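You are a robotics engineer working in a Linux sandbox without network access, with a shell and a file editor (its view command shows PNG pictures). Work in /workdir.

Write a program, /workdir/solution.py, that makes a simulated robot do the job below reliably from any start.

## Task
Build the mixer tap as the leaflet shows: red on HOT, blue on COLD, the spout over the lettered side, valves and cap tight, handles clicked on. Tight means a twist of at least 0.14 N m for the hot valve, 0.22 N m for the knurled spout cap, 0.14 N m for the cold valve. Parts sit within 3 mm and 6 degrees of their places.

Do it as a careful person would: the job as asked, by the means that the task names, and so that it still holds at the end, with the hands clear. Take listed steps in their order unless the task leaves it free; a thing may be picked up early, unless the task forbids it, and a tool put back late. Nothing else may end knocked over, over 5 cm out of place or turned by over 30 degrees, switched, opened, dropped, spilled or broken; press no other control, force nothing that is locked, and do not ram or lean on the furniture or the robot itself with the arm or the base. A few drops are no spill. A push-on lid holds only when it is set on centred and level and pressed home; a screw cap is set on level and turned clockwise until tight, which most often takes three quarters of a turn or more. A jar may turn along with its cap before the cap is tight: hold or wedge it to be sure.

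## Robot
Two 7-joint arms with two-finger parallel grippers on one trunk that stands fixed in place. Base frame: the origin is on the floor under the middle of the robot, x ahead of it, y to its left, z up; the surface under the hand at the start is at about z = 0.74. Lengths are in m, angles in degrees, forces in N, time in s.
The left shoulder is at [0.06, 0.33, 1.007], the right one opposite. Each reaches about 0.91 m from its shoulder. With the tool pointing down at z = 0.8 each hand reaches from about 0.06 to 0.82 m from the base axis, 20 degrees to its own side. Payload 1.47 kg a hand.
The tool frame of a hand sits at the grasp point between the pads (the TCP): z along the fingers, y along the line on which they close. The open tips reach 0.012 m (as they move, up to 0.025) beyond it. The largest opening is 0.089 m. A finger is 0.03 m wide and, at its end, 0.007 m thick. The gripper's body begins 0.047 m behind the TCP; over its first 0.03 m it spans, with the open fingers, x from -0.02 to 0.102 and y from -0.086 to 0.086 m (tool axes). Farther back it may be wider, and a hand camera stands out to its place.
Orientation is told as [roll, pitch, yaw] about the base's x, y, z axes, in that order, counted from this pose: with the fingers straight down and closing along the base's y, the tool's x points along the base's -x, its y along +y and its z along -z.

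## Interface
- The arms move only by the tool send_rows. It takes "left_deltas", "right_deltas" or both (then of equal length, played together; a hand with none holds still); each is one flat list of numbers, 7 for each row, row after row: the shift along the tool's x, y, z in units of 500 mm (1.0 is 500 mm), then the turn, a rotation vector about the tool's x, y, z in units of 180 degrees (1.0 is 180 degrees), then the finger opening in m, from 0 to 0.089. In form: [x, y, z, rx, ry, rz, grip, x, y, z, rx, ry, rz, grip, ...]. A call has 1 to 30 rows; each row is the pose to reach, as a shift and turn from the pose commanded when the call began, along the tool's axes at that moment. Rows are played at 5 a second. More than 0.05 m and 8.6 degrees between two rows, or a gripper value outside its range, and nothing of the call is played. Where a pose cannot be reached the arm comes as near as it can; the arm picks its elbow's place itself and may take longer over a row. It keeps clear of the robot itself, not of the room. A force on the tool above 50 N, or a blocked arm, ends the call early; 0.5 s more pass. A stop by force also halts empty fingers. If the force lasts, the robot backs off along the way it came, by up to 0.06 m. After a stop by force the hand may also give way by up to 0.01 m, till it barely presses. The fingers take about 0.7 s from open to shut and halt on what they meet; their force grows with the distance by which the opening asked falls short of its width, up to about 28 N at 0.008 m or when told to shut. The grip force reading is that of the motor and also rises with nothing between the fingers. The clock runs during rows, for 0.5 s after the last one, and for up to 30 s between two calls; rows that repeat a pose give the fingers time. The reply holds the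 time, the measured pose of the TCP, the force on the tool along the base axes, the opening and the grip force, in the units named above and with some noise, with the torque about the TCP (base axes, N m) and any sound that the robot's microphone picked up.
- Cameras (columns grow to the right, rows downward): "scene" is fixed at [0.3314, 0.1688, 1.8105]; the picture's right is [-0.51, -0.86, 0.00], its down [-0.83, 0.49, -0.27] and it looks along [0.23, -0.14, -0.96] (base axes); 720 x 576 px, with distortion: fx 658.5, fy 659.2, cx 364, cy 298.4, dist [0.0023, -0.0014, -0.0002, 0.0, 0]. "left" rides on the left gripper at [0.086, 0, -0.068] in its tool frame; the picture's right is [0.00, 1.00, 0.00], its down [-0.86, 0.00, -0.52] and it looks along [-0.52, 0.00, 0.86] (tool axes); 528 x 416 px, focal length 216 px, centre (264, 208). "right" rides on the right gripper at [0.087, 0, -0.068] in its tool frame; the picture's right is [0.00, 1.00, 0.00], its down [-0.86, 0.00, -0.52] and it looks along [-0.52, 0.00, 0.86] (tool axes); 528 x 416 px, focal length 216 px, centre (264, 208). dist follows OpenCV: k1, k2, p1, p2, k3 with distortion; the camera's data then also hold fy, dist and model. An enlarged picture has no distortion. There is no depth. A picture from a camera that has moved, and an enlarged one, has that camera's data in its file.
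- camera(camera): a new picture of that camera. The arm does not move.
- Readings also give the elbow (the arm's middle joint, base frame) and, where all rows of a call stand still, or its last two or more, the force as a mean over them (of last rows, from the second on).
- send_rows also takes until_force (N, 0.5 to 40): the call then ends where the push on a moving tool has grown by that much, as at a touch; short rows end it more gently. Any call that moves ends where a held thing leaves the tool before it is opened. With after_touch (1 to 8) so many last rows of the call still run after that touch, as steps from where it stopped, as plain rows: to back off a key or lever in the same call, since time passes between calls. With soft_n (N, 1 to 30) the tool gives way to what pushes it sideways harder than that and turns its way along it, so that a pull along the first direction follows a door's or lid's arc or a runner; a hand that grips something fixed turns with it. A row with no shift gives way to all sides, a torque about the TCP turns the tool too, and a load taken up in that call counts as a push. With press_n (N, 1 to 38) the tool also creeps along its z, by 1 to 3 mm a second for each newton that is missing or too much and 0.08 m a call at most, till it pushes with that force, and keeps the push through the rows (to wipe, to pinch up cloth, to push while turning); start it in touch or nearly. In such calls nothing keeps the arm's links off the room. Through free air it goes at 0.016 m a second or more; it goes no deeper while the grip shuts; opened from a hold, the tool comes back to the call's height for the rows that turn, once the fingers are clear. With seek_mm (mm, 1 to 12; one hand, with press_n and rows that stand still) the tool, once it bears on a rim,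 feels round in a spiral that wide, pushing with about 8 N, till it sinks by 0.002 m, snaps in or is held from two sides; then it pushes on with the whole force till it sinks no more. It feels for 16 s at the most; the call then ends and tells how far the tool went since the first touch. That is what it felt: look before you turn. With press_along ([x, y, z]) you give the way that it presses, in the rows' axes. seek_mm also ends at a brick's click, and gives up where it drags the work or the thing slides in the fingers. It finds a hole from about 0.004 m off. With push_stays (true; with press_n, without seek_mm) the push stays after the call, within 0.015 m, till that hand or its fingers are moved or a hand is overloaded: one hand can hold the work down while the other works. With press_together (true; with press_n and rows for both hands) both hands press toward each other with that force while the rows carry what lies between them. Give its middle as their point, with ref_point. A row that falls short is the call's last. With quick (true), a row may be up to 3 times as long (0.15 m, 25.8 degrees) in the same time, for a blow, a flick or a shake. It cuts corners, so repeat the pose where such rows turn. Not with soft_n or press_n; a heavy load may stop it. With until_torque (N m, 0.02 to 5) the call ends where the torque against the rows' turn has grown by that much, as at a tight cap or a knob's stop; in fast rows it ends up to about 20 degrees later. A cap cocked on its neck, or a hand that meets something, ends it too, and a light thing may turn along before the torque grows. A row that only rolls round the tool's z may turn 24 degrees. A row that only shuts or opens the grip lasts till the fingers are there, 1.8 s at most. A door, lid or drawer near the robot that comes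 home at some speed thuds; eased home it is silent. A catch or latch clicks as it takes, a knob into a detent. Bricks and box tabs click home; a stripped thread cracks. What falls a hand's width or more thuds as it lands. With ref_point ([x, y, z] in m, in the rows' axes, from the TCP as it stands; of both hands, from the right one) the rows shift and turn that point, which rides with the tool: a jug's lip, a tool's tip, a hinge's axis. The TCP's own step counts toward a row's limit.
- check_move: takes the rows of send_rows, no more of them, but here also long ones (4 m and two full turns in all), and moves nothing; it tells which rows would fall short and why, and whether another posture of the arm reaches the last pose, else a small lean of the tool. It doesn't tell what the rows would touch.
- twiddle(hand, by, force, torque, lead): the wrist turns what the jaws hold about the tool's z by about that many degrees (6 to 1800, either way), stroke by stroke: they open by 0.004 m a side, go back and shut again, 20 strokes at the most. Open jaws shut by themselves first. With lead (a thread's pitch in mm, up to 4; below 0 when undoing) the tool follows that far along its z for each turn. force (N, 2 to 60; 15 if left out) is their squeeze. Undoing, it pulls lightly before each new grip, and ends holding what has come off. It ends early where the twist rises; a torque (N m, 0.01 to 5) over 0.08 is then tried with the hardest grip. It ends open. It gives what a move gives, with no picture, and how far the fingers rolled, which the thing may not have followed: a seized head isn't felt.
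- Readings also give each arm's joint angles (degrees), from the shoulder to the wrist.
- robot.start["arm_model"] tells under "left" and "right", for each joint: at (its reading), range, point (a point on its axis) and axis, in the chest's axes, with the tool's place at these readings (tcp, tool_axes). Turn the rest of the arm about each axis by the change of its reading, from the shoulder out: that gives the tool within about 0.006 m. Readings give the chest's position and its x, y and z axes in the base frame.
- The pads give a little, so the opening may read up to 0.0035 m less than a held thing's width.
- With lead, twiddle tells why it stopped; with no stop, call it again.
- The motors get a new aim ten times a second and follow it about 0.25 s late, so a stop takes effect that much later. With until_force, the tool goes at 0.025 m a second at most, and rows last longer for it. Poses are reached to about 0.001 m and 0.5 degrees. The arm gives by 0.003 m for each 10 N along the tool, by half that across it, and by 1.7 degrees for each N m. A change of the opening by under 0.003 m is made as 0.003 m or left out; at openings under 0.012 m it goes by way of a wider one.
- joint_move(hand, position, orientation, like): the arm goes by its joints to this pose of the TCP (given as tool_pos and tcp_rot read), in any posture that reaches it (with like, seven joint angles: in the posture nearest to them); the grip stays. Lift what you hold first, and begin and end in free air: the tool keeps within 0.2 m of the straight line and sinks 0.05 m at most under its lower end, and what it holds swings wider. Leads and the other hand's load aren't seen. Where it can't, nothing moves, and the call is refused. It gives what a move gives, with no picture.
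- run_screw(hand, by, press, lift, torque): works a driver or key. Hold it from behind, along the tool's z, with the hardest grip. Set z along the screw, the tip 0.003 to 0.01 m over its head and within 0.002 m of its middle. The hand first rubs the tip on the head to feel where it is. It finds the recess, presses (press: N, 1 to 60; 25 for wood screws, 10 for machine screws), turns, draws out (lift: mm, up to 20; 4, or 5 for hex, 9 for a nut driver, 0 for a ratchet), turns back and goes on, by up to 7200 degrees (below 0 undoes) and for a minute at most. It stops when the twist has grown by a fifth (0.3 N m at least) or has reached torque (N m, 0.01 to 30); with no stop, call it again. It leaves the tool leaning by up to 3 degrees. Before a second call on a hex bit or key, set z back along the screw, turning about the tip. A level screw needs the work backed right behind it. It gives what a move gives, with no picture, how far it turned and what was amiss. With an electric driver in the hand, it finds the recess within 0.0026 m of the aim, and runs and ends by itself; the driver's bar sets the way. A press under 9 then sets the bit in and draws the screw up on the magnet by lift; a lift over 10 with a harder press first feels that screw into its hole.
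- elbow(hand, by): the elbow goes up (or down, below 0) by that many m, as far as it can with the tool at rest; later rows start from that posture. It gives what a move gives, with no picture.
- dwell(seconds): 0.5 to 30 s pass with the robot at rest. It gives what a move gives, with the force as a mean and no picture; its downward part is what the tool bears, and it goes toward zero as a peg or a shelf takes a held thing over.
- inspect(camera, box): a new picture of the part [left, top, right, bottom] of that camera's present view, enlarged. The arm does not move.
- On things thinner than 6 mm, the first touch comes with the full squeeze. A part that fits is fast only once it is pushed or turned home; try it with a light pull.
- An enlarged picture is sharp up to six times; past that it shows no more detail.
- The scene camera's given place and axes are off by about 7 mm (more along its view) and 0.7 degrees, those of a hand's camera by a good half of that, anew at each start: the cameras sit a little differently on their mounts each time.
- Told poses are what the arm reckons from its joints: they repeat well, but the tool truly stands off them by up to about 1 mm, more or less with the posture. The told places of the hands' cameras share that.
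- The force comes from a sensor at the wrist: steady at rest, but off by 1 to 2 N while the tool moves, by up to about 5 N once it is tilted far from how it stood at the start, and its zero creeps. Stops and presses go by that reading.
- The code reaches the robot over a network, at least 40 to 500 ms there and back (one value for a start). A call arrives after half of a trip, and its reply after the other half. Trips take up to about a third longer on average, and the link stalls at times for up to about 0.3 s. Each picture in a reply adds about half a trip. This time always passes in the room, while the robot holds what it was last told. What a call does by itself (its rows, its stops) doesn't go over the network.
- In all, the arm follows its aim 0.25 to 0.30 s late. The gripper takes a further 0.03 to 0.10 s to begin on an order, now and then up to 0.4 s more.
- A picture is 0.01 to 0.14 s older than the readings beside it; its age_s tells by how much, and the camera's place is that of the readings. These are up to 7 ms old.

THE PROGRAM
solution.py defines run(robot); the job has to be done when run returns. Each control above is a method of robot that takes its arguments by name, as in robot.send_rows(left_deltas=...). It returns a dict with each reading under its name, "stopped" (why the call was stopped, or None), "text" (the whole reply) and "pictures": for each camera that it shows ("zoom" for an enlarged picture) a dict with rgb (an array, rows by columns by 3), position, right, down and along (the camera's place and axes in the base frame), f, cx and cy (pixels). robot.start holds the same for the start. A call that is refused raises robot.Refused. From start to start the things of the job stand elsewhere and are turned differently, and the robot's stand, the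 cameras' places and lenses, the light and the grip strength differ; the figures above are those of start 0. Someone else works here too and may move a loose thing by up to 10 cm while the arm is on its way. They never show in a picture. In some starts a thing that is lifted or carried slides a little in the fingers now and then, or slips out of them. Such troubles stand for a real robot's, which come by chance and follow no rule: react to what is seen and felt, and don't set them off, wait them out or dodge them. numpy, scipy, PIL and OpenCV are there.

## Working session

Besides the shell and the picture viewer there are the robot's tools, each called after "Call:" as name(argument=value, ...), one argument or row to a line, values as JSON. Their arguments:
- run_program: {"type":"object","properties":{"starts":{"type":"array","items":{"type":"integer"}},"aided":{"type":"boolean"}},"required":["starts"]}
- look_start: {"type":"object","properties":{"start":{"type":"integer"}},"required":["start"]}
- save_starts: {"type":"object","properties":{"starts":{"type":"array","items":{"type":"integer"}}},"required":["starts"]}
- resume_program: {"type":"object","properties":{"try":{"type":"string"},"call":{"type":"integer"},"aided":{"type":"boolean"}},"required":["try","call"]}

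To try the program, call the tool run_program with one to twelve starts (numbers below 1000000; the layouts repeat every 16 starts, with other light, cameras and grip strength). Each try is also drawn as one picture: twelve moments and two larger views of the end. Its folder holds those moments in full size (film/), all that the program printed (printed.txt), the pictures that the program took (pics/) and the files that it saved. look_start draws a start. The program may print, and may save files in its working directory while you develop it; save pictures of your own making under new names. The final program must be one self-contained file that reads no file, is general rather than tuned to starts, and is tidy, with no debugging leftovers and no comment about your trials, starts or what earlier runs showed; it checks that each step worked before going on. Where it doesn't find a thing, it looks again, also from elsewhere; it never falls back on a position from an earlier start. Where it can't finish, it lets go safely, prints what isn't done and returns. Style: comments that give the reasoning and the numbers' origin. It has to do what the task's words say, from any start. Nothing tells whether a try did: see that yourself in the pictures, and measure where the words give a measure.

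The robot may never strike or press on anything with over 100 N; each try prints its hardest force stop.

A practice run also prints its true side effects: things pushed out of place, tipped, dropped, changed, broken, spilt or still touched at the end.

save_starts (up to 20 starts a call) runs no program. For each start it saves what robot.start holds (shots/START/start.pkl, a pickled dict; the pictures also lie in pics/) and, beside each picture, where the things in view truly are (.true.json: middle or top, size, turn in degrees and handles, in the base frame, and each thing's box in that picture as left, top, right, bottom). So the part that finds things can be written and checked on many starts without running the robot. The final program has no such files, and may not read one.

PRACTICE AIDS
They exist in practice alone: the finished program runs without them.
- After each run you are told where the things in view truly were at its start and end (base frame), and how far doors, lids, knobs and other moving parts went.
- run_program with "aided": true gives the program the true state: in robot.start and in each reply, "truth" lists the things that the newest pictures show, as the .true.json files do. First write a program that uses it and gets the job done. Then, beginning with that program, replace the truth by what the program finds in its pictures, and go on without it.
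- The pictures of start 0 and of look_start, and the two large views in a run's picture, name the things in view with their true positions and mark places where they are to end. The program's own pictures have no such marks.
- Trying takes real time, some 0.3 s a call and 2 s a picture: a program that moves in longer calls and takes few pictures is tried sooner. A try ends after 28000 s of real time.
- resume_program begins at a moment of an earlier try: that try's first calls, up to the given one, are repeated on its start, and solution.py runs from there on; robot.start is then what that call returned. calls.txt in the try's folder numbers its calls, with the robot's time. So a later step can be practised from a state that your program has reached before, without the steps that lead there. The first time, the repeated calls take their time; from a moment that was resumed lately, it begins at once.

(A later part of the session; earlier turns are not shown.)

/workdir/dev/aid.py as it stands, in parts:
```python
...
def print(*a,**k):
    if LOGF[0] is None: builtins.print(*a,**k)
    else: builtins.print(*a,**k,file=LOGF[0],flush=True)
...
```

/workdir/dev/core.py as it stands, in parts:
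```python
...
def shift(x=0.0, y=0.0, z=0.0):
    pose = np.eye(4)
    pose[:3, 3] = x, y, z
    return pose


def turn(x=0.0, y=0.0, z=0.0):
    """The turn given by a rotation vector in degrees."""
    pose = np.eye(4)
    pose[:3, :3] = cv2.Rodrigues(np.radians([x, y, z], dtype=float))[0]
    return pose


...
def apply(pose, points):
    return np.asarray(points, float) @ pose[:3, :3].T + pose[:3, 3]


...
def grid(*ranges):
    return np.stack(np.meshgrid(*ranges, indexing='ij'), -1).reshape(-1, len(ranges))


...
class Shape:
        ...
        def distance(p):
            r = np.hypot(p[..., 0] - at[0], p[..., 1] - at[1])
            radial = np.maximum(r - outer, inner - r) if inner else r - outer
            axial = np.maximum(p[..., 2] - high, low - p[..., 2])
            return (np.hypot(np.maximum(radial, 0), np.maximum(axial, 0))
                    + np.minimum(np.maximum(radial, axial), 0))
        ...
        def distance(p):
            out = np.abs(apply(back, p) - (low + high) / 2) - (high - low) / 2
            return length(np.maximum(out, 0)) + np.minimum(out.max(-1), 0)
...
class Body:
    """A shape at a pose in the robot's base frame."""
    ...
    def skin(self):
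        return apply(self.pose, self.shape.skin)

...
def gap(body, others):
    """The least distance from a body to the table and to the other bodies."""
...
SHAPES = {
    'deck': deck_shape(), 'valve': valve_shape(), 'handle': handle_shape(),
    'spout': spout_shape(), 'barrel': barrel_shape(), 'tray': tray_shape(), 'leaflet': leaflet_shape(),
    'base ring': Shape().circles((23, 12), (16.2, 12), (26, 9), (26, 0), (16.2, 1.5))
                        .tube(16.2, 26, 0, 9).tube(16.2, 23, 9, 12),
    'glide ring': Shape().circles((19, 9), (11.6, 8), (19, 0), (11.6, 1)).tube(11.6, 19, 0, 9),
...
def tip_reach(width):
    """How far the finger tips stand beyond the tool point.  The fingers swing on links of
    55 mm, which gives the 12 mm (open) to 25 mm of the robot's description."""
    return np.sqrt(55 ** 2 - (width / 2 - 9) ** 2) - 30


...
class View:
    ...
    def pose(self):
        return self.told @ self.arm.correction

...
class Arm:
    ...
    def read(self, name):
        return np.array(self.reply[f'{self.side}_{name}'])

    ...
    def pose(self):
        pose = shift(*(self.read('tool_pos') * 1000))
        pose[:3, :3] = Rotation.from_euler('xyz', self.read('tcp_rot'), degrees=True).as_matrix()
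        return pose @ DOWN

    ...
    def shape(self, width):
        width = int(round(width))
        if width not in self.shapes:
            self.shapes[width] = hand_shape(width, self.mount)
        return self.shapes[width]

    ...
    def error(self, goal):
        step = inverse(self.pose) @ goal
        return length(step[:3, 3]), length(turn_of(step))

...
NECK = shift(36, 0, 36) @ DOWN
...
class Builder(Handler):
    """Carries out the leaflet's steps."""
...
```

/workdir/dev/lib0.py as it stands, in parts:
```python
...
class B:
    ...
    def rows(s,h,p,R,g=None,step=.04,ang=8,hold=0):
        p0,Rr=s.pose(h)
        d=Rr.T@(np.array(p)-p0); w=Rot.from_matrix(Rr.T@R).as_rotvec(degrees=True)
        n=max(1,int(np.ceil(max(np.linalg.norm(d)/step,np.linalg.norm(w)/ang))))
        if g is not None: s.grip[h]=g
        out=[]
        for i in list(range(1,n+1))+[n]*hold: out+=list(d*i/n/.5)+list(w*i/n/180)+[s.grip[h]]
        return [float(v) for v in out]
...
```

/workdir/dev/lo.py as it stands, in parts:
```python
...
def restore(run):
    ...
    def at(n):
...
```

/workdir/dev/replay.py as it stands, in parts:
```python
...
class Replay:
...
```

Call:
resume_program(
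  try="023_start116",
  call=396,
)

```text
start 116: the program ran to its end; ended at 762 s after 10 calls; force stops 0; side effects: tap spout is still touched; picture: runs/025_start116/film.png
truly, at the start (base frame, m): marble tap deck middle [0.688, 0.168, 0.794], turned 151.0 degrees; chrome base ring middle [0.63, 0.422, 0.75], turned -90.0 degrees; chrome shroud middle [0.601, 0.579, 0.762], turned -102.0 degrees; chrome base ring middle [0.63, -0.022, 0.75], turned -90.0 degrees; chrome shroud middle [0.63, -0.192, 0.762], turned -90.0 degrees; white glide ring middle [0.725, 0.512, 0.748], turned -90.0 degrees; swan neck spout middle [0.75, -0.167, 0.779], turned 0.0 degrees; hot valve middle [0.443, 0.436, 0.753], turned 84.0 degrees; hot cross handle middle [0.725, 0.422, 0.758], turned -90.0 degrees; cold valve middle [0.628, -0.137, 0.757], turned 97.0 degrees; cold cross handle middle [0.725, -0.022, 0.758], turned -90.0 degrees; knurled spout cap middle [0.725, 0.597, 0.755], turned -90.0 degrees; second tap tray middle [0.705, -0.112, 0.753], turned -90.0 degrees
truly, at the end (base frame, m): marble tap deck middle [0.651, 0.181, 0.794], turned 147.0 degrees; chrome base ring middle [0.718, 0.121, 0.779], turned -123.0 degrees; chrome shroud middle [0.717, 0.121, 0.803], turned 105.0 degrees; chrome base ring middle [0.57, 0.217, 0.779], turned -78.0 degrees; chrome shroud middle [0.57, 0.217, 0.803], turned -49.0 degrees; white glide ring middle [0.644, 0.169, 0.785], turned -123.0 degrees; swan neck spout middle [0.491, 0.086, 0.767], turned 2.0 degrees; hot valve middle [0.717, 0.121, 0.81], turned -28.0 degrees; hot cross handle middle [0.717, 0.121, 0.838], turned -123.0 degrees; cold valve middle [0.57, 0.217, 0.81], turned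 -101.0 degrees; cold cross handle middle [0.57, 0.217, 0.838], turned -123.0 degrees; knurled spout cap middle [0.725, 0.597, 0.755], turned -90.0 degrees; second tap tray middle [0.704, -0.11, 0.753], turned -90.0 degrees; first tap tray middle [0.705, 0.512, 0.747], turned -90.0 degrees
t: 752.9
left_tool_pos: [0.5103, 0.5201, 0.9999]
left_tcp_rot: [0.0, 0.0, -157.2]
left_wrist_force: [0.2, -0.1, -0.3]
left_torque: [0.01, 0.03, 0.02]
left_gripper_width: 0.0495
left_grasp_force: 0.1
left_joint angles: [-15.1, 2.5, -7.9, 108.6, 0.3, 69.0, -0.4]
left_elbow: [0.1212, 0.3538, 1.297]
right_tool_pos: [0.4911, 0.0918, 0.7775]
right_tcp_rot: [-0.3, 40.8, -88.0]
right_wrist_force: [0.3, -0.1, -2.2]
right_torque: [0.0, 0.04, 0.07]
right_gripper_width: 0.018
right_grasp_force: 28.1
right_joint angles: [-1.0, 42.8, 43.6, 115.3, 37.0, 13.3, -98.1]
right_elbow: [0.2879, -0.298, 1.196]
right joints allow a turn about the tool's z of: [290.0, -150.0]
chest position: [0.0001, -0.0001, 1.0071]
chest axes: [[1.0, 0.0, -0.0001], [0.0, 1.0, 0.0], [0.0001, 0.0, 1.0]]
stopped in row 4 (right hand): the force on the tool changed by as much as was asked; the commanded pose now lies on the row's line, as far along as the tool got
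[0.2, -0.2, -2.0] [-0.01, 0.02, 0.04]
[0.4903, 0.0935, 0.7761] [-0.2, 40.8, -88.0] [0.3, -0.1, -2.1] [-0.02, 0.03, 0.05] 0.018
[0.4906, 0.0953, 0.7746] [-0.2, 40.8, -88.0] [-0.3, -0.1, -2.2] [-0.01, -0.04, 0.0] 0.018
[0.491, 0.0963, 0.7733] [-0.2, 40.6, -88.0] [0.0, 0.4, -0.1] [-0.13, 0.0, 0.02] 0.018
[0.4907, 0.0965, 0.7727] [-0.1, 40.3, -87.8] [1.0, -0.8, 0.9] [-0.24, -0.05, 0.1] 0.018
[0.4899, 0.0987, 0.7707] [-0.2, 40.6, -88.0] [-0.4, -0.3, -0.5] [-0.15, 0.01, 0.0] 0.018
[0.4907, 0.0993, 0.7697] [-0.1, 40.3, -87.8] [1.0, -0.7, 1.2] [-0.31, -0.01, 0.09] 0.018
```

```bash
cd /workdir; python3 dev/build.py; cat dev/replay.py dev/t11.py dev/ex.py dev/sn.py dev/sv.py; cat dev/cases.txt | head -50; cat dev/dryall.sh
```

```text
"""Replay a recorded run offline:  from replay import *; rb=Replay('runs/005_start0')"""
import sys,pickle,glob,os,time
import numpy as np, cv2
sys.path.insert(0,'/workdir/dev')
from mont import mont
class End(BaseException): pass
class Replay:
    class Refused(Exception): pass
    def __init__(s,run):
        s.start,s.rec=pickle.load(open(f'{run}/log.pkl','rb')); s.i=0; s.run=run
        s.files=sorted([f for f in glob.glob(f'{run}/pics/*.png') if not os.path.basename(f).startswith('000_')],key=lambda f:int(os.path.basename(f).split('_')[0]))
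        s.at={}; k=0
        for i,(n,a,r) in enumerate(s.rec):
            for c in r.get('pictures',{}): s.at[i,c]=s.files[k]; k+=1
    def reply(s,i):
        r=dict(s.rec[i][2]); r['pictures']={c:dict(p,rgb=cv2.imread(s.at[i,c])[:,:,::-1].copy()) for c,p in r['pictures'].items()}
        return r
    def __getattr__(s,name):
        def call(**k):
            # moves may differ in number: skip ahead to the next recorded call of this kind, but never past a picture
            if s.i>=len(s.rec): raise End()
            if name=='inspect':
                while s.i<len(s.rec) and s.rec[s.i][0]!='inspect': s.i+=1
                if s.i>=len(s.rec): raise End()
            elif s.rec[s.i][0]=='inspect':
                j=s.i
                while s.rec[j][0]=='inspect': j-=1
                return s.reply(j)
            s.i+=1
            return s.reply(s.i-1)
        return call
def load(path='/workdir/solution.py'):
    import types
    m=types.ModuleType('sol'); exec(compile(open(path).read(),path,'exec'),m.__dict__); return m
def draw(view,bodies,others=(),label=''):
    im=np.ascontiguousarray(view.rgb.copy())
    for b in bodies:
        p,t=view.edges(b,[o for o in others if o is not b])
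        if not len(p): continue
        for (u,v),s in zip(view.project(p)[0],view.shows(p)):
            if abs(u)<3000 and abs(v)<3000: cv2.circle(im,(int(round(u*16)),int(round(v*16))),20,(0,255,0) if s else (255,0,255),-1,cv2.LINE_AA,4)
    cv2.putText(im,label,(4,18),0,.6,(255,255,0),2)
    return im
def spy_fit(m,rb,ims):
    fit=m.fit
    def f(body,views,reaches,prior,others=(),*a,**k):
        r=fit(body,views,reaches,prior,others,*a,**k)
        ims.append((rb.i,r.name,draw(views[-1],[r],others,f'#{rb.i} {r.name}'))); return r
    m.fit=f
# t11.py RUN:call ... : examine again on recorded views, from a place that is off
from ex import *
import os
rng=np.random.default_rng(int(os.environ.get("SEED",1)))
for a in sys.argv[1:]:
    run,call=a.split(':'); run='019_start'+run; B,V,true=exam_views(run,int(call)); q=iter(V)
    B.look_at=lambda *a:None; B.left.view=B.right.view=lambda *a:next(q)
    part=Body(true.shape,shift(*(true.middle+np.r_[rng.uniform(-18,18,2),0]-true.shape.middle)),*true.kind); t=time.time()
    ok=B.examine(part)
    print(a,true.name,ok,(part.middle-true.middle).round(1) if ok else '',round(part.tilt),round(true.tilt),round(merit(part,V,B.others()),2),f'{time.time()-t:.0f}s',flush=True)
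# ex.py : helpers for the views of an examine note
from lo import *
def exam_views(run,call):
    rb=Replay('/workdir/runs/'+run); B,N,at=restore(run); n=[n for n in N if n['what']=='examine' and n['call']==call][0]; at(n); V=[]; i=call-1
    while len(V)<3:
        if rb.rec[i][0]=='inspect':
            j=i
            while 'left_tool_pos' not in rb.rec[j][2]: j-=1
            B.left.reply=B.right.reply=rb.rec[j][2]; V.insert(0,View(rb.reply(i)['pictures']['zoom'],getattr(B,rb.rec[i][1]['camera'])))
        i-=1
    part=Body(SHAPES[n['name']],n['after'],n['name'],n['colour']); B.loose=[b for b in B.loose if length(b.hub-part.hub)>1]
    return B,V,part
if __name__=='__main__':
    ims=[]
    for a in sys.argv[1:]:
        run,call=a.split(':'); B,V,part=exam_views(run,int(call)); print(run,part.hub.round(),round(part.tilt),[round(merit(part,[v]),2) for v in V])
        ims+=[draw(v,[part],[B.deck]) for v in V]
    mont(ims,3,'/workdir/pics/a.png')
# sn.py RUN call.. RUN call.. : draw the fitted results of the notes at these calls
from lo import *
ims=[]
for a in sys.argv[1:]:
    if not a.isdigit(): B,N,at=restore(a); continue
    ns=[n for n in N if n['call']==int(a) and n['what']!='survey']; v=at(ns[-1])
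    bs=[B.deck.at(n['after']) if n['name']=='deck' else Body(SHAPES[n['name']],n['after'],n['name']) for n in ns]
    im=draw(v,bs,bs); cv2.putText(im,f"#{a} "+' '.join(n['what']+str(n['ok']) for n in ns),(4,18),0,.6,(255,255,0),2); ims.append(im)
mont(ims,min(3,len(ims)),'/workdir/pics/a.png')
# sv.py RUN x y z ... : the sharpest two views of a point in the run's last survey, with the loose parts drawn
from lo import *
def survey_views(run,which=-1):
    rb=Replay('/workdir/runs/'+run); B,N,at=restore(run); ns=[n for n in N if n['what']=='survey']; n=ns[which]; at(n); V=[]; last=None
    first=n['call']-1; k=0
    while k<30:
        k+=rb.rec[first][0]=='inspect'; first-=1
    for i in range(first-8,n['call']):
        nm,kw,r=rb.rec[i]
        if 'left_tool_pos' in r: last=r
        if nm=='inspect' and i>first:
            B.left.reply=B.right.reply=last; V.append(View(rb.reply(i)['pictures']['zoom'],getattr(B,kw['camera'])))
    return B,V,ns
CASES={'018_start52':(718,132,795),'018_start55':(639,282,796),'018_start57':(609,52,754),'018_start50':(541,326,764),'018_start62':(676,253,759),'018_start59':(639,22,760),'018_start53':(603,283,756),'018_start56':(249,210,753)}
if __name__=='__main__':
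    ims=[]
    for run,p in CASES.items():
        B,V,ns=survey_views(run); p=np.array(p,float)
        near=[b for b in B.loose if length(b.hub-p)<50]; print(run,[(b.name,b.hub.round().tolist(),round(b.tilt)) for b in near])
        for v in (showing(V,p,2)+V[:2])[:2]:
            (u,w),s=v.project(p); im=draw(v,near,[],3); u,w=int(np.clip(u*3,190,528*3-190)),int(np.clip(w*3,150,416*3-150)); ims.append(im[w-150:w+150,u-190:u+190])
    mont(ims,4,'/workdir/pics/a.png')
64:147 64:243 64:371 64:604 64:688 64:802 65:166 65:224 65:349 65:496 66:127 66:135 66:205 66:279 66:465 66:612 66:685 66:857 67:150 67:208 67:343 67:401 67:525 67:539 68:356 68:559 68:574 68:1107 69:135 69:143 69:237 69:437 69:508 69:696 70:146 70:241 70:380 70:804 70:934cd /workdir/dev; (python3 dry.py 0 1 2 3 4 5 6 7 > /tmp/a.txt 2>&1 &  python3 dry.py 8 9 10 11 12 13 14 15 > /tmp/b.txt 2>&1; wait); cat /tmp/a.txt /tmp/b.txt | cut -c1-300
```

```bash
cd /workdir; for s in 100 105 107 110; do echo "--- $s"; awk '/==== spout/{p=1} /==== cap/{p=0} p' runs/022_start$s/log.txt | grep -E "^DROP|^examine|^FAILED|^survey|^(sp|cap|Look).*\.$" | sed 's/leaf[^ ]* tray[^ ]* tray[^ ]*//; s/coll[^ ]*//g' | cut -c1-170 | head -24; done
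```

```text
--- 100
DROP spout at [490.0, 136.0, 892.0]
spout on the post: forced drop.
survey #702  peg[750,-230,755]   cap[724,597,755] spou[865,-257,775]10
examine #710 spout [828.0, -218.0, 766.0] False  10 [0.35, 0.37, 0.42] 55s
examine #718 spout [514.0, 34.0, 773.0] False  0 [0.33, 0.34, 0.36] 53s
examine #726 spout [266.0, 682.0, 773.0] False  0 [0.43, 0.45, 0.48] 54s
examine #733 spout [648.0, 165.0, 773.0] False  0 [0.29, 0.29, 0.31] 97s
examine #739 spout [530.0, 122.0, 773.0] False  0 [0.3, 0.3, 0.33] 84s
examine #745 spout [514.0, 170.0, 773.0] False  0 [0.32, 0.32, 0.35] 87s
examine #751 spout [578.0, 258.0, 806.0] False  0 [0.26, 0.26, 0.26] 96s
examine #759 spout [746.0, -118.0, 777.0] False  0 [0.33, 0.33, 0.34] 46s
spout on the post: the spout is not to be seen.
survey #801  peg[750,-230,755]   cap[724,597,756] spou[882,-204,777]12
examine #809 spout [911.0, -160.0, 766.0] False  12 [0.43, 0.44, 0.44] 51s
examine #817 spout [514.0, 34.0, 773.0] False  0 [0.34, 0.35, 0.37] 54s
examine #823 spout [522.0, 130.0, 773.0] False  0 [0.32, 0.33, 0.34] 66s
examine #829 spout [647.0, 165.0, 773.0] False  0 [0.29, 0.29, 0.3] 114s
examine #835 spout [522.0, 178.0, 773.0] False  0 [0.3, 0.31, 0.31] 93s
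examine #841 spout [578.0, 258.0, 806.0] False  0 [0.41, 0.41, 0.42] 107s
examine #849 spout [746.0, -118.0, 777.0] False  0 [0.33, 0.33, 0.33] 56s
examine #857 spout [546.0, 226.0, 806.0] False  0 [0.32, 0.32, 0.37] 106s
spout on the post: the spout is not to be seen.
survey #903  peg[750,-230,755]   cap[724,597,756] spou[876,-203,777]12
examine #911 spout [845.0, -161.0, 766.0] False  12 [0.4, 0.41, 0.41] 58s
--- 105
DROP spout at [497.0, 161.0, 890.0]
spout on the post: forced drop.
survey #601  peg[689,-235,755]   cap[678,596,755] spou[837,-202,778]13
examine #609 spout [876.0, -167.0, 766.0] True [961.0, -228.0, 813.0] 91 [0.75, 0.76, 0.76] 51s
spout on the post: no way to grip the spout.
spout on the post: the deck is not to be seen.
survey #694  peg[689,-235,755]   cap[678,596,755] spou[854,-134,777]12
examine #702 spout [903.0, -153.0, 765.0] True [978.0, -35.0, 886.0] 69 [0.73, 0.74, 0.77] 62s
spout on the post: no way to grip the spout.
survey #776  peg[689,-235,755]   cap[680,593,756] spou[877,-230,776]10
examine #784 spout [928.0, -216.0, 766.0] False  10 [0.86, 0.87, 0.89] 49s
examine #791 spout [386.0, 66.0, 773.0] False  0 [0.28, 0.28, 0.3] 47s
examine #799 spout [450.0, 130.0, 773.0] False  0 [0.3, 0.31, 0.31] 85s
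examine #805 spout [590.0, 205.0, 773.0] False  0 [0.26, 0.27, 0.3] 97s
examine #813 spout [418.0, 98.0, 773.0] True [425.0, 109.0, 756.0] 90 [0.61, 0.61, 0.61] 49s
spout on the post: the fingers met something beside the spout.
spout on the post: capped.
spout on the post: capped.
spout on the post: capped.
FAILED spout on the post
survey #867  peg[689,-235,755]   cap[680,593,756] spou[873,-232,778]13
examine #875 spout [920.0, -209.0, 766.0] False  13 [0.55, 0.56, 0.56] 59s
examine #882 spout [386.0, 66.0, 773.0] False  0 [0.29, 0.29, 0.29] 50s
examine #890 spout [450.0, 130.0, 773.0] False  0 [0.29, 0.29, 0.29] 56s
--- 107
DROP spout at [560.0, 26.0, 785.0]
spout on the post: forced drop.
survey #914  peg[698,-227,755]   cap[674,595,755] spou[871,-230,779]14
examine #922 spout [920.0, -213.0, 766.0] True [1006.0, -349.0, 774.0] 124 [0.64, 0.64, 0.64] 61s
spout on the post: no way to grip the spout.
survey #964  peg[698,-227,755]   cap[675,595,755] spou[843,-139,775]10
examine #972 spout [803.0, -174.0, 766.0] False  10 [0.35, 0.36, 0.38] 47s
examine #979 spout [514.0, -62.0, 777.0] False  0 [0.24, 0.24, 0.24] 51s
examine #987 spout [490.0, 42.0, 773.0] False  0 [0.2, 0.21, 0.21] 53s
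examine #993 spout [636.0, 219.0, 773.0] False  0 [0.2, 0.21, 0.22] 104s
examine #1001 spout [690.0, -110.0, 777.0] False  0 [0.01, 0.03, 0.16] 45s
examine #1009 spout [498.0, 90.0, 773.0] False  0 [0.34, 0.35, 0.36] 72s
examine #1015 spout [530.0, 154.0, 806.0] False  0 [0.25, 0.25, 0.26] 92s
examine #1023 spout [490.0, -6.0, 773.0] False  0 [0.28, 0.28, 0.28] 54s
spout on the post: the spout is not to be seen.
survey #1071  peg[698,-227,755]   cap[677,596,756] spou[852,-244,776]11
examine #1079 spout [871.0, -293.0, 766.0] False  11 [0.59, 0.6, 0.6] 58s
examine #1086 spout [514.0, -62.0, 777.0] False  0 [0.23, 0.24, 0.25] 59s
examine #1094 spout [490.0, 42.0, 773.0] False  0 [0.23, 0.23, 0.24] 55s
examine #1100 spout [634.0, 221.0, 773.0] False  0 [] 127s
examine #1108 spout [698.0, -110.0, 777.0] False  0 [0.16, 0.17, 0.19] 54s
examine #1116 spout [514.0, 82.0, 773.0] False  0 [0.35, 0.35, 0.37] 81s
examine #1122 spout [530.0, 138.0, 773.0] False  0 [0.26, 0.29, 0.31] 96s
examine #1130 spout [490.0, -22.0, 773.0] False  0 [0.25, 0.25, 0.26] 59s
--- 110
DROP spout at [485.0, -108.0, 891.0]
spout on the post: forced drop.
survey #694  peg[751,-377,755]   cap[665,463,755] spou[404,716,777]12
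examine #700 spout [398.0, 768.0, 766.0] False  12 [0.28, 0.28, 0.28] 49s
examine #708 spout [410.0, -102.0, 773.0] True [422.0, -56.0, 754.0] 91 [0.5, 0.53, 0.53] 49s
spout on the post: something is under the spout.
survey #762  peg[751,-377,755]   cap[664,464,755] spou[882,-309,773]
examine #770 spout [846.0, -270.0, 773.0] False  0 [0.27, 0.34, 0.36] 50s
examine #778 spout [402.0, -94.0, 773.0] True [420.0, -57.0, 754.0] 91 [0.53, 0.55, 0.55] 47s
spout on the post: the fingers met something beside the spout.
survey #826  peg[751,-377,755]   cap[665,464,756] spou[377,709,779]13
examine #832 spout [338.0, 674.0, 766.0] False  13 [0.29, 0.29, 0.31] 57s
examine #839 spout [402.0, -102.0, 773.0] True [420.0, -57.0, 754.0] 91 [0.53, 0.55, 0.55] 43s
examine #857 spout [487.0, -140.0, 755.0] False  90 [0.47, 0.48, 0.48] 45s
spout on the post: the spout has rolled away.
survey #931  peg[751,-377,755]   cap[664,457,756] spou[272,603,780]17
examine #937 spout [220.0, 604.0, 766.0] False  17 [0.35, 0.35, 0.35] 51s
examine #945 spout [474.0, -86.0, 773.0] False  0 [0.45, 0.46, 0.46] 60s
examine #951 spout [522.0, -182.0, 773.0] False  0 [0.2, 0.2, 0.21] 54s
examine #959 spout [624.0, 56.0, 773.0] False  0 [0.27, 0.27, 0.27] 96s
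examine #967 spout [266.0, 706.0, 773.0] False  0 [0.3, 0.3, 0.3] 51s
examine #974 spout [442.0, -118.0, 773.0] False  0 [0.27, 0.27, 0.28] 56s
examine #980 spout [210.0, 594.0, 773.0] False  0 [0.3, 0.3, 0.31] 54s
examine #988 spout [282.0, 658.0, 773.0] False  0 [0.37, 0.37, 0.37] 56s
```

```bash
cd /workdir/dev; cat lo.py; python3 ex.py 022_start110:708 022_start105:813
```

```text
# helpers: rebuild the job's state at a note of a run
from off import *
import core
from replay import Replay
def restore(run):
    rb=Replay('/workdir/runs/'+run); N=pickle.load(open(f'/workdir/runs/{run}/notes.pkl','rb')); B=Builder(rb)
    def at(n):
        mk=lambda L:[Body(SHAPES[a],p.copy(),a,c) for a,c,p in L]
        B.deck=Body(deck_shape(),n['deck'].copy(),'deck'); B.loose=mk(n['loose']); B.fixtures=mk(n['fixtures']); B.holders=mk(n['holders'])
        B.fitted={[s for s in STEPS if s.name==b.name and length(b.pose[:2,3]-FITTING[s.fitting])<20][0]:b for b in mk(n['fitted'])}; B.mount(None,None)
        B.left.correction,B.right.correction=n['corr']; i=n['call']-1
        while rb.rec[i][0]!='inspect': i-=1
        j=i
        while 'left_tool_pos' not in rb.rec[j][2]: j-=1
        B.left.reply=B.right.reply=rb.rec[j][2]; arm=getattr(B,rb.rec[i][1]['camera'])
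        return View(rb.reply(i)['pictures']['zoom'],arm)
    return B,N,at
022_start110 [ 417. -109.  758.] 91 [np.float64(0.61), np.float64(0.49), np.float64(0.5)]
022_start105 [455. 154. 759.] 90 [np.float64(0.71), np.float64(0.5), np.float64(0.6)]
```

View /workdir/pics/a.png

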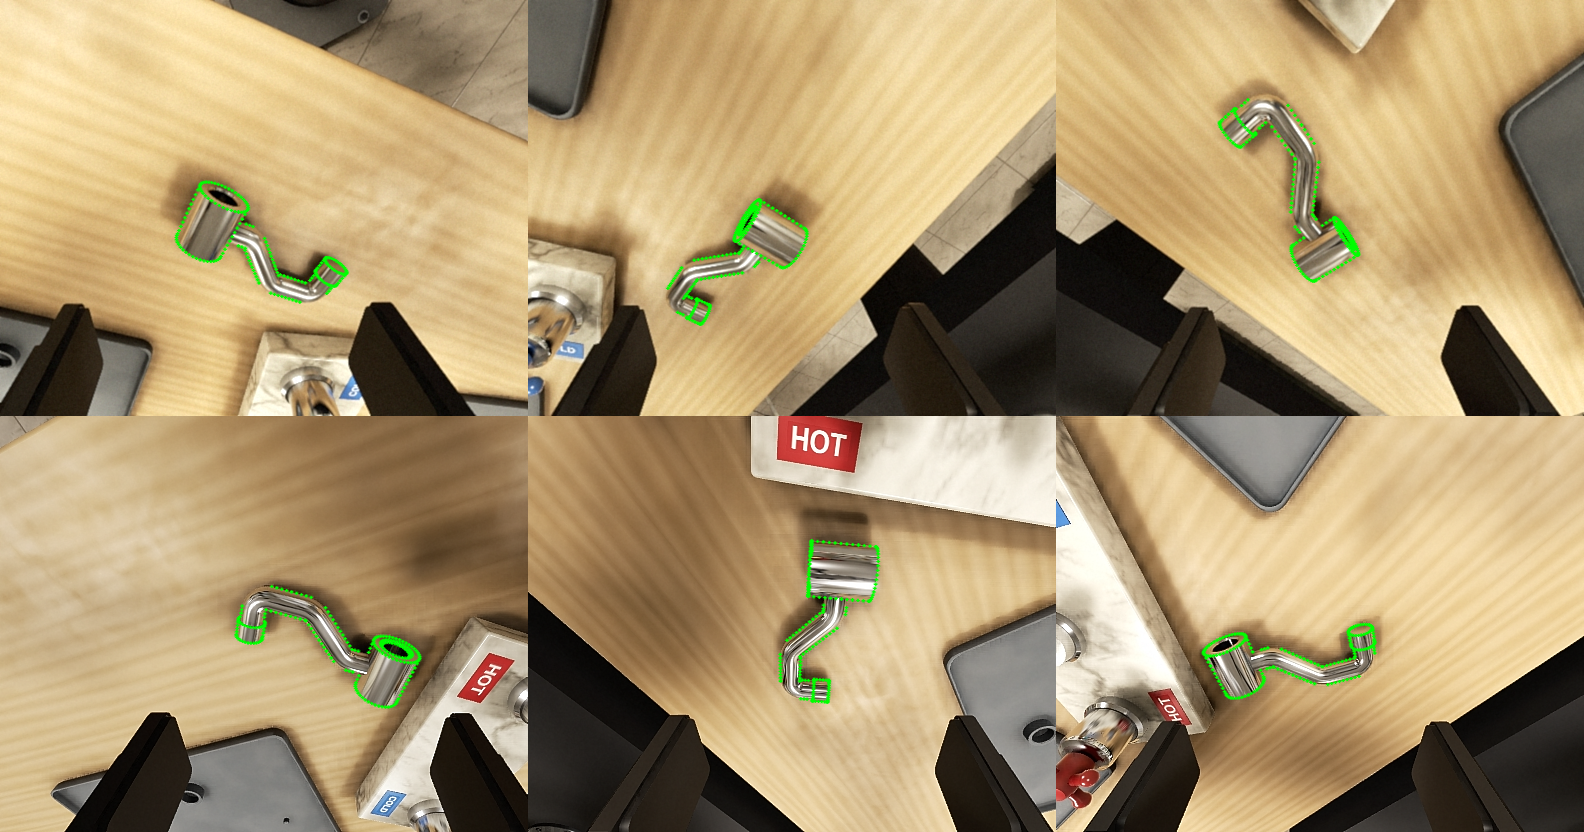

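```bash
cd /workdir; for s in 96 98 102 103 105 110; do echo "--- $s"; grep -n -B7 -E "^spout on the post: (the fingers met|something is under)" runs/022_start$s/log.txt | cut -d- -f2- | cut -c1-230 | grep -v "^plan.* 0.0 $" | tail -8; done; grep -h -E "^examine.*spout.*True" runs/022_start*/log.txt runs/019_start*/log.txt | cut -c1-120 | head -30
```

```text
--- 96
--- 98
--- 102
survey #838 leaf[823,239,871] tray[637,517,747] tray[654,-112,747] peg[690,-224,755] coll[564,519,749] coll[581,-106,749] cap[666,601,756] spou[848,-219,778]13
examine #846 spout [867.0, -170.0, 766.0] False  13 [0.49, 0.51, 0.52] 58s
examine #854 spout [474.0, 210.0, 773.0] True [458.0, 170.0, 755.0] 90 [0.59, 0.59, 0.59] 52s
plan right spout None 0 0.46 (18, 32.0, False, [4.0, -28.0], [473.0, 127.0])
   sight #858 spout t[0.21, -5.16, -0.59] r[2.6, -0.6, -4.5] 0.64  
#859 {'until_force': 5.0} t=2181.8 p=[447.0, 174.9, 773.0] r=[15.6, 28.3, -137.2] F=[-0.5, -1.9, 0.2] T=[0.24, -0.07, 0.1] w=31.6 gf=0.1 stopped in row 14 (right hand): the force on the tool change
277:spout on the post: the fingers met something beside the spout.
--- 103
survey #977 leaf[817,198,871] tray[653,512,747] tray[655,-113,747] peg[702,-227,754] coll[580,-107,749] coll[579,508,749] cap[674,599,756] spou[803,-182,773]
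examine #985 spout [852.0, -158.0, 773.0] False  0 [0.53, 0.53, 0.54] 56s
examine #992 spout [634.0, -102.0, 777.0] True [622.0, -145.0, 759.0] 90 [0.61, 0.64, 0.64] 56s
plan left spout None 0 0.68 (18, 32.0, False, [10.0, -32.0], [377.0, 37.0])
plan right spout None 0 0.18 (18, 25.0, False, [-15.0, -29.0], [427.0, 81.0])
   sight #996 spout t[1.96, -5.52, -1.22] r[5.2, 0.0, 2.5] 0.51  
#997 {'until_force': 5.0} t=2509.5 p=[607.8, -142.7, 777.8] r=[23.4, 30.0, -128.0] F=[-0.3, 0.2, -0.5] T=[-0.02, -0.09, -0.04] w=31.7 gf=0.0 stopped in row 14 (left hand): the force on the tool changed
327:spout on the post: the fingers met something beside the spout.
--- 105
   look_on #965 spout t[0.0, -0.0, -0.0] r[0.0, 0.0, 0.0] 0.27 FAIL 
find_on False
survey #1005 leaf[829,137,871] tray[651,512,747] tray[644,-119,747] peg[689,-235,755] coll[569,-112,749] coll[578,516,749] cap[683,593,756] spou[472,121,776]10
examine #1011 spout [433.0, 85.0, 767.0] True [435.0, 82.0, 765.0] 11 [0.64, 0.64, 0.64] 62s
plan left spout None 0 0.53 (18, 32.0, False, [6.0, -10.0], [592.0, 204.0])
   sight #1013 spout t[-0.41, 0.55, 0.48] r[-0.0, 0.3, -0.1] 0.67  
#1014 {'until_force': 5.0} t=2360.2 p=[448.2, 94.0, 805.8] r=[2.0, 11.7, -136.1] F=[0.4, 0.8, -0.8] T=[-0.1, 0.01, -0.03] w=32.0 gf=0.0 stopped in row 5 (left hand): the force on the tool changed 
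338:spout on the post: the fingers met something beside the spout.
--- 110
-
survey #762 leaf[876,84,871] tray[654,378,747] tray[701,-260,747] peg[751,-377,755] coll[630,-257,749] coll[584,362,749] cap[664,464,755] spou[882,-309,773]
examine #770 spout [846.0, -270.0, 773.0] False  0 [0.27, 0.34, 0.36] 50s
examine #778 spout [402.0, -94.0, 773.0] True [420.0, -57.0, 754.0] 91 [0.53, 0.55, 0.55] 47s
plan left spout None 0 0.64 (18, 32.0, False, [-2.0, 28.0], [482.0, -117.0])
   sight #780 spout t[1.55, -5.49, -1.16] r[2.5, -0.1, -1.4] 0.57  
#781 {'until_force': 5.0} t=1893.2 p=[432.1, -62.1, 773.5] r=[17.2, 25.5, 40.1] F=[0.3, 1.1, 1.8] T=[-0.14, -0.03, 0.1] w=31.4 gf=0.0 stopped in row 14 (left hand): the force on the tool changed
293:spout on the post: the fingers met something beside the spout.
examine #854 spout [474.0, 210.0, 773.0] True [458.0, 170.0, 755.0] 90 [0.59, 0.59, 0.59] 52s
examine #942 spout [442.0, 170.0, 773.0] True [457.0, 173.0, 755.0] 90 [0.59, 0.6, 0.6] 58s
examine #761 spout [634.0, -102.0, 777.0] True [622.0, -145.0, 759.0] 90 [0.63, 0.63, 0.63] 45s
examine #819 spout [887.0, -151.0, 766.0] True [973.0, -219.0, 814.0] 92 [0.6, 0.67, 0.7] 56s
examine #992 spout [634.0, -102.0, 777.0] True [622.0, -145.0, 759.0] 90 [0.61, 0.64, 0.64] 56s
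examine #1101 spout [674.0, -22.0, 777.0] True [622.0, -145.0, 758.0] 90 [0.58, 0.59, 0.59] 54s
examine #609 spout [876.0, -167.0, 766.0] True [961.0, -228.0, 813.0] 91 [0.75, 0.76, 0.76] 51s
examine #702 spout [903.0, -153.0, 765.0] True [978.0, -35.0, 886.0] 69 [0.73, 0.74, 0.77] 62s
examine #813 spout [418.0, 98.0, 773.0] True [425.0, 109.0, 756.0] 90 [0.61, 0.61, 0.61] 49s
examine #904 spout [418.0, 98.0, 773.0] True [425.0, 110.0, 755.0] 90 [0.61, 0.61, 0.61] 56s
examine #1011 spout [433.0, 85.0, 767.0] True [435.0, 82.0, 765.0] 11 [0.64, 0.64, 0.64] 62s
examine #1097 spout [434.0, 84.0, 765.0] True [435.0, 82.0, 765.0] 11 [0.67, 0.67, 0.67] 61s
examine #922 spout [920.0, -213.0, 766.0] True [1006.0, -349.0, 774.0] 124 [0.64, 0.64, 0.64] 61s
examine #1320 spout [925.0, -219.0, 766.0] True [1053.0, -286.0, 811.0] 127 [0.63, 0.63, 0.66] 60s
examine #1474 spout [888.0, -151.0, 766.0] True [967.0, -216.0, 812.0] 91 [0.62, 0.66, 0.68] 53s
examine #1606 spout [474.0, 10.0, 773.0] True [508.0, -2.0, 762.0] 96 [0.6, 0.6, 0.6] 52s
examine #708 spout [410.0, -102.0, 773.0] True [422.0, -56.0, 754.0] 91 [0.5, 0.53, 0.53] 49s
examine #778 spout [402.0, -94.0, 773.0] True [420.0, -57.0, 754.0] 91 [0.53, 0.55, 0.55] 47s
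examine #839 spout [402.0, -102.0, 773.0] True [420.0, -57.0, 754.0] 91 [0.53, 0.55, 0.55] 43s
examine #1075 spout [442.0, -118.0, 773.0] True [485.0, -142.0, 754.0] 90 [0.29, 0.36, 0.53] 55s
examine #724 spout [899.0, -198.0, 766.0] True [893.0, -127.0, 921.0] 92 [0.64, 0.65, 0.8] 64s
examine #782 spout [410.0, -182.0, 773.0] True [378.0, -154.0, 755.0] 90 [0.56, 0.57, 0.57] 50s
examine #539 spout [442.0, -94.0, 773.0] True [431.0, -54.0, 755.0] 91 [0.56, 0.58, 0.58] 47s
examine #746 spout True [839.0, -158.0, 831.0] 37 0.54
examine #1106 spout True [846.0, 96.0, 845.0] 161 0.54
examine #1236 spout True [895.0, -229.0, 828.0] 33 0.51
examine #1282 spout True [835.0, 49.0, 789.0] 37 0.62
examine #1356 spout True [698.0, 154.0, 862.0] 94 0.5
```

```bash
cd /workdir/dev; cat > t21.py <<'E'
from lo import *
for run,call in (('022_start102',859),('022_start103',997),('022_start110',781),('022_start105',1014)):
    rb=Replay('/workdir/runs/'+run); B,N,at=restore(run); n=[n for n in N if n['call']==call-1][0]; v=at(n); arm=v.arm
    p0=arm.pose; nm,kw,r=rb.rec[call-1]; rows=np.array(kw[arm.side+'_deltas']).reshape(-1,7); goal=p0@shift(*rows[-1,:3]*500)@turn(*rows[-1,3:6]*180)
    F0=arm.read('wrist_force'); arm.reply=r; sp0=Body(SHAPES['spout'],n['before']); sp1=Body(SHAPES['spout'],n['after'])
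    print(run,len(rows),'left',np.round(arm.error(goal),1),'gap table',round(gap(Body(arm.shape(32),arm.pose),[]),1),'at goal',round(gap(Body(arm.shape(32),goal),[]),1),'spout low',round(gap(sp0,[]),1),round(gap(sp1,[]),1),F0,arm.read('wrist_force'),r[arm.side+'_joint angles'],'to spout',round(sp0.distance(Body(arm.shape(32),arm.pose).skin()).min(),1))
E
python3 t21.py; cd ..; grep -h "until_force': 3" runs/02[01]_start*/log.txt | grep stopped | sed 's/.*F=\[//; s/\].*//' | awk -F, '{printf "%.0f ", $3}' | tr ' ' '\n' | sort -n | uniq -c | awk '{printf "%s:%s ",$2,$1}'; echo;  grep -h "until_force': 5" runs/02[01]_start*/log.txt | grep stopped | sed 's/.*F=\[//; s/\].*//' | awk -F, '{printf "%.0f ", $3}' | tr ' ' '\n' | sort -n | uniq -c | awk '{printf "%s:%s ",$2,$1}'; cd dev; python3 sn.py 022_start102 858 022_start103 996 022_start110 780 022_start105 1013
```

```text
022_start102 14 left [2.9 0.4] gap table -0.4 at goal -3.0 spout low -0.4 -10.5 [-0.4 -1.8 -0.1] [-0.5 -1.9  0.2] [38.2, 39.7, 20.6, 103.0, -72.8, 34.1, 73.9] to spout 0.6
022_start103 14 left [5.3 0.4] gap table 2.9 at goal -2.1 spout low 3.7 -5.2 [-0.2  0.4 -0.5] [-0.3  0.2 -0.5] [44.7, 53.7, 4.1, 75.9, -55.6, 42.9, 132.0] to spout 3.6
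022_start110 14 left [4.1 0.5] gap table -0.3 at goal -3.8 spout low -1.2 -7.8 [0.  1.1 0.8] [0.3 1.1 1.8] [12.9, 51.1, 34.7, 84.8, -5.1, 72.4, -99.6] to spout 2.4
022_start105 12 left [33.8  0.2] gap table 37.9 at goal 4.2 spout low -0.6 -0.3 [ 0.2  1.  -0.6] [ 0.4  0.8 -0.8] [26.4, 10.7, 7.8, 134.9, -23.9, 32.2, 97.9] to spout 0.5
-3:5 -2:10 -1:5 -0:16 0:35 1:21 2:2 
-2:15 -1:23 -0:17 0:56 1:38 2:1 
```

View /workdir/pics/a.png

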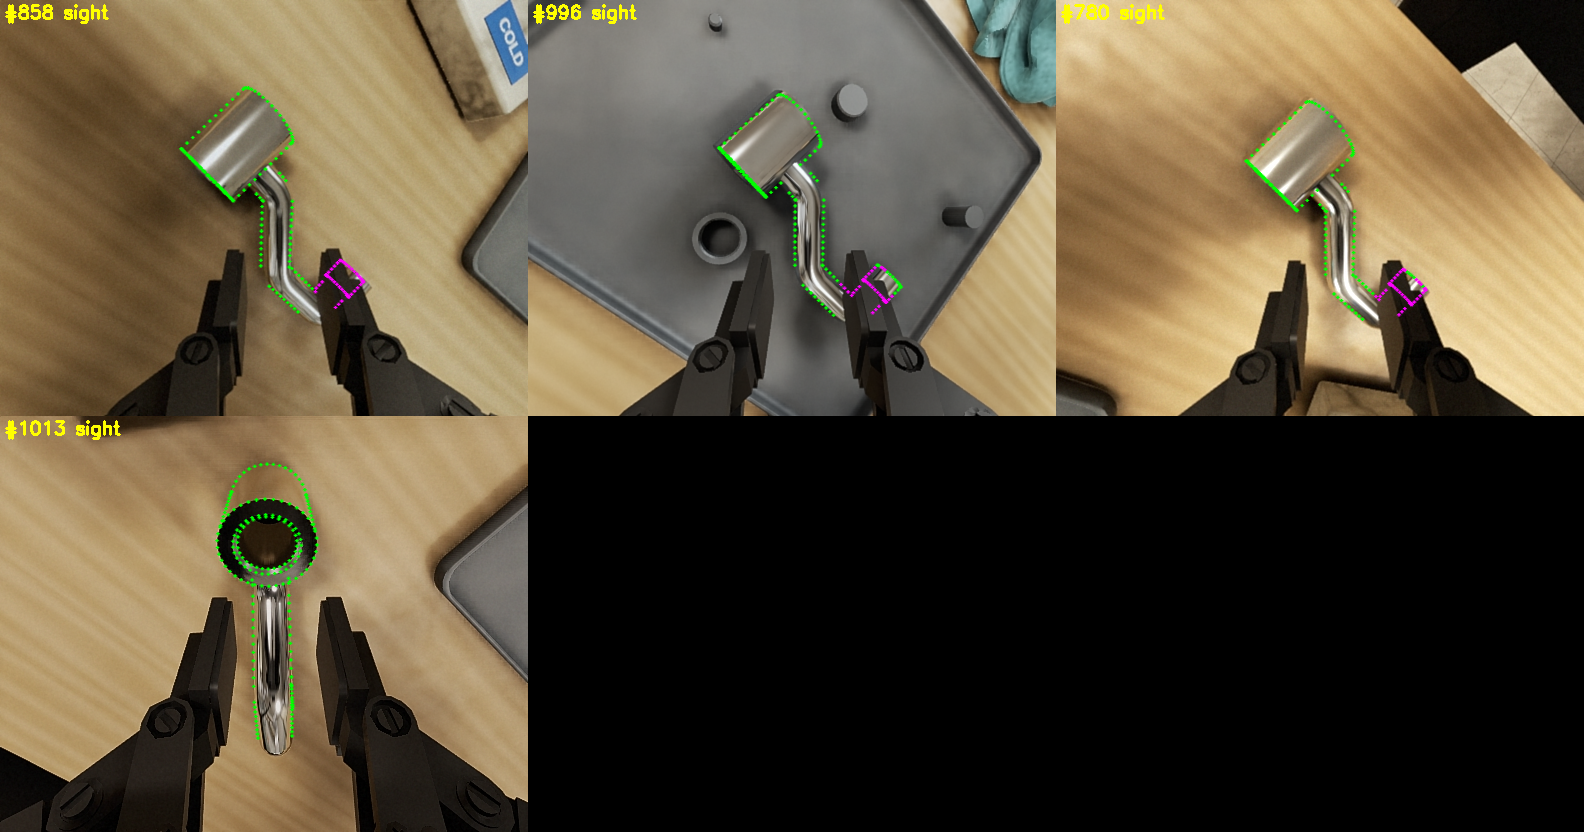

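```bash
cd /workdir/dev; cat > t22.py <<'E'
from lo import *
rb=Replay('/workdir/runs/022_start105'); B=Builder(rb); arm=B.left
for tilt in (0,11.3,13):
  sp=Body(SHAPES['spout'],shift(500,0,760)@turn(y=tilt),'spout')
  for lean in (0,-12,12,-24,24):
    out=[]
    for w in (32,25):
        tool=sp.pose@NECK@turn(y=lean); H=arm.shape(w)
        fine=np.vstack([grid(np.arange(-15,15.1,1),[s*w/2],np.arange(tip_reach(w)-30,tip_reach(w)+.1,1)) for s in (1,-1)])
        for mode in (0,1):
            out.append(round(min(sp.distance(apply(shift(z=b)@tool if mode==0 else shift(*(b*sp.pose[:3,2]))@tool,fine)).min() for b in range(0,50,2)),1))
    print(tilt,lean,out)
E
python3 t22.py; grep -h "^plan left spout" ../runs/02[01]_start*/log.txt | grep -v " 0.0 $" | cut -c1-100 | head -30
```

```text
0 0 [np.float64(7.1), np.float64(7.1), np.float64(3.6), np.float64(3.6)]
0 -12 [np.float64(6.8), np.float64(6.8), np.float64(3.6), np.float64(3.6)]
0 12 [np.float64(3.8), np.float64(3.8), np.float64(1.4), np.float64(1.4)]
0 -24 [np.float64(6.7), np.float64(6.7), np.float64(3.6), np.float64(3.6)]
0 24 [np.float64(1.2), np.float64(1.2), np.float64(-1.6), np.float64(-1.6)]
11.3 0 [np.float64(2.5), np.float64(7.1), np.float64(0.0), np.float64(3.6)]
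11.3 -12 [np.float64(5.7), np.float64(6.8), np.float64(3.6), np.float64(3.6)]
11.3 12 [np.float64(0.1), np.float64(3.8), np.float64(-2.3), np.float64(1.4)]
11.3 -24 [np.float64(5.2), np.float64(6.7), np.float64(3.1), np.float64(3.6)]
11.3 24 [np.float64(-1.3), np.float64(1.2), np.float64(-3.7), np.float64(-1.6)]
13 0 [np.float64(1.8), np.float64(7.1), np.float64(-0.4), np.float64(3.6)]
13 -12 [np.float64(5.2), np.float64(6.8), np.float64(3.1), np.float64(3.6)]
13 12 [np.float64(-0.2), np.float64(3.8), np.float64(-2.8), np.float64(1.4)]
13 -24 [np.float64(5.0), np.float64(6.7), np.float64(2.9), np.float64(3.6)]
13 24 [np.float64(-1.4), np.float64(1.2), np.float64(-3.7), np.float64(-1.6)]
plan left spout None 0 0.46 (18, 7.0, [-11.0, 1.0], [597.0, 96.0])
plan left spout None 0 0.6 (18, 7.0, [11.0, 3.0], [648.0, 203.0])
plan left spout None 0 0.57 (18, 7.0, [-11.0, 0.0], [618.0, 243.0])
plan left spout None 0 0.57 (18, 7.0, [6.0, -10.0], [634.0, 202.0])
plan left spout None 0 0.64 (18, 7.0, [11.0, 0.0], [643.0, 164.0])
plan left spout None 0 0.39 (18, 7.0, [-11.0, -2.0], [624.0, 147.0])
plan left spout None 0 0.59 (18, 7.0, [11.0, 3.0], [707.0, 196.0])
plan left spout None 0 0.57 (18, 7.0, [-11.0, 0.0], [586.0, 215.0])
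plan left spout None 0 0.46 (18, 32.0, False, [-11.0, 1.0], [549.0, 103.0])
plan left spout None 0 0.6 (18, 32.0, False, [11.0, -0.0], [590.0, 207.0])
plan left spout None 0 0.56 (18, 32.0, False, [-11.0, 0.0], [634.0, 119.0])
plan left spout None 0 0.6 (18, 32.0, False, [11.0, -0.0], [661.0, 222.0])
plan left spout None 0 0.56 (18, 32.0, False, [11.0, -1.0], [609.0, 153.0])
plan left spout None 0 0.57 (18, 32.0, False, [11.0, 1.0], [608.0, 151.0])
plan left spout None 0 0.46 (18, 32.0, False, [-11.0, 1.0], [575.0, 74.0])
```

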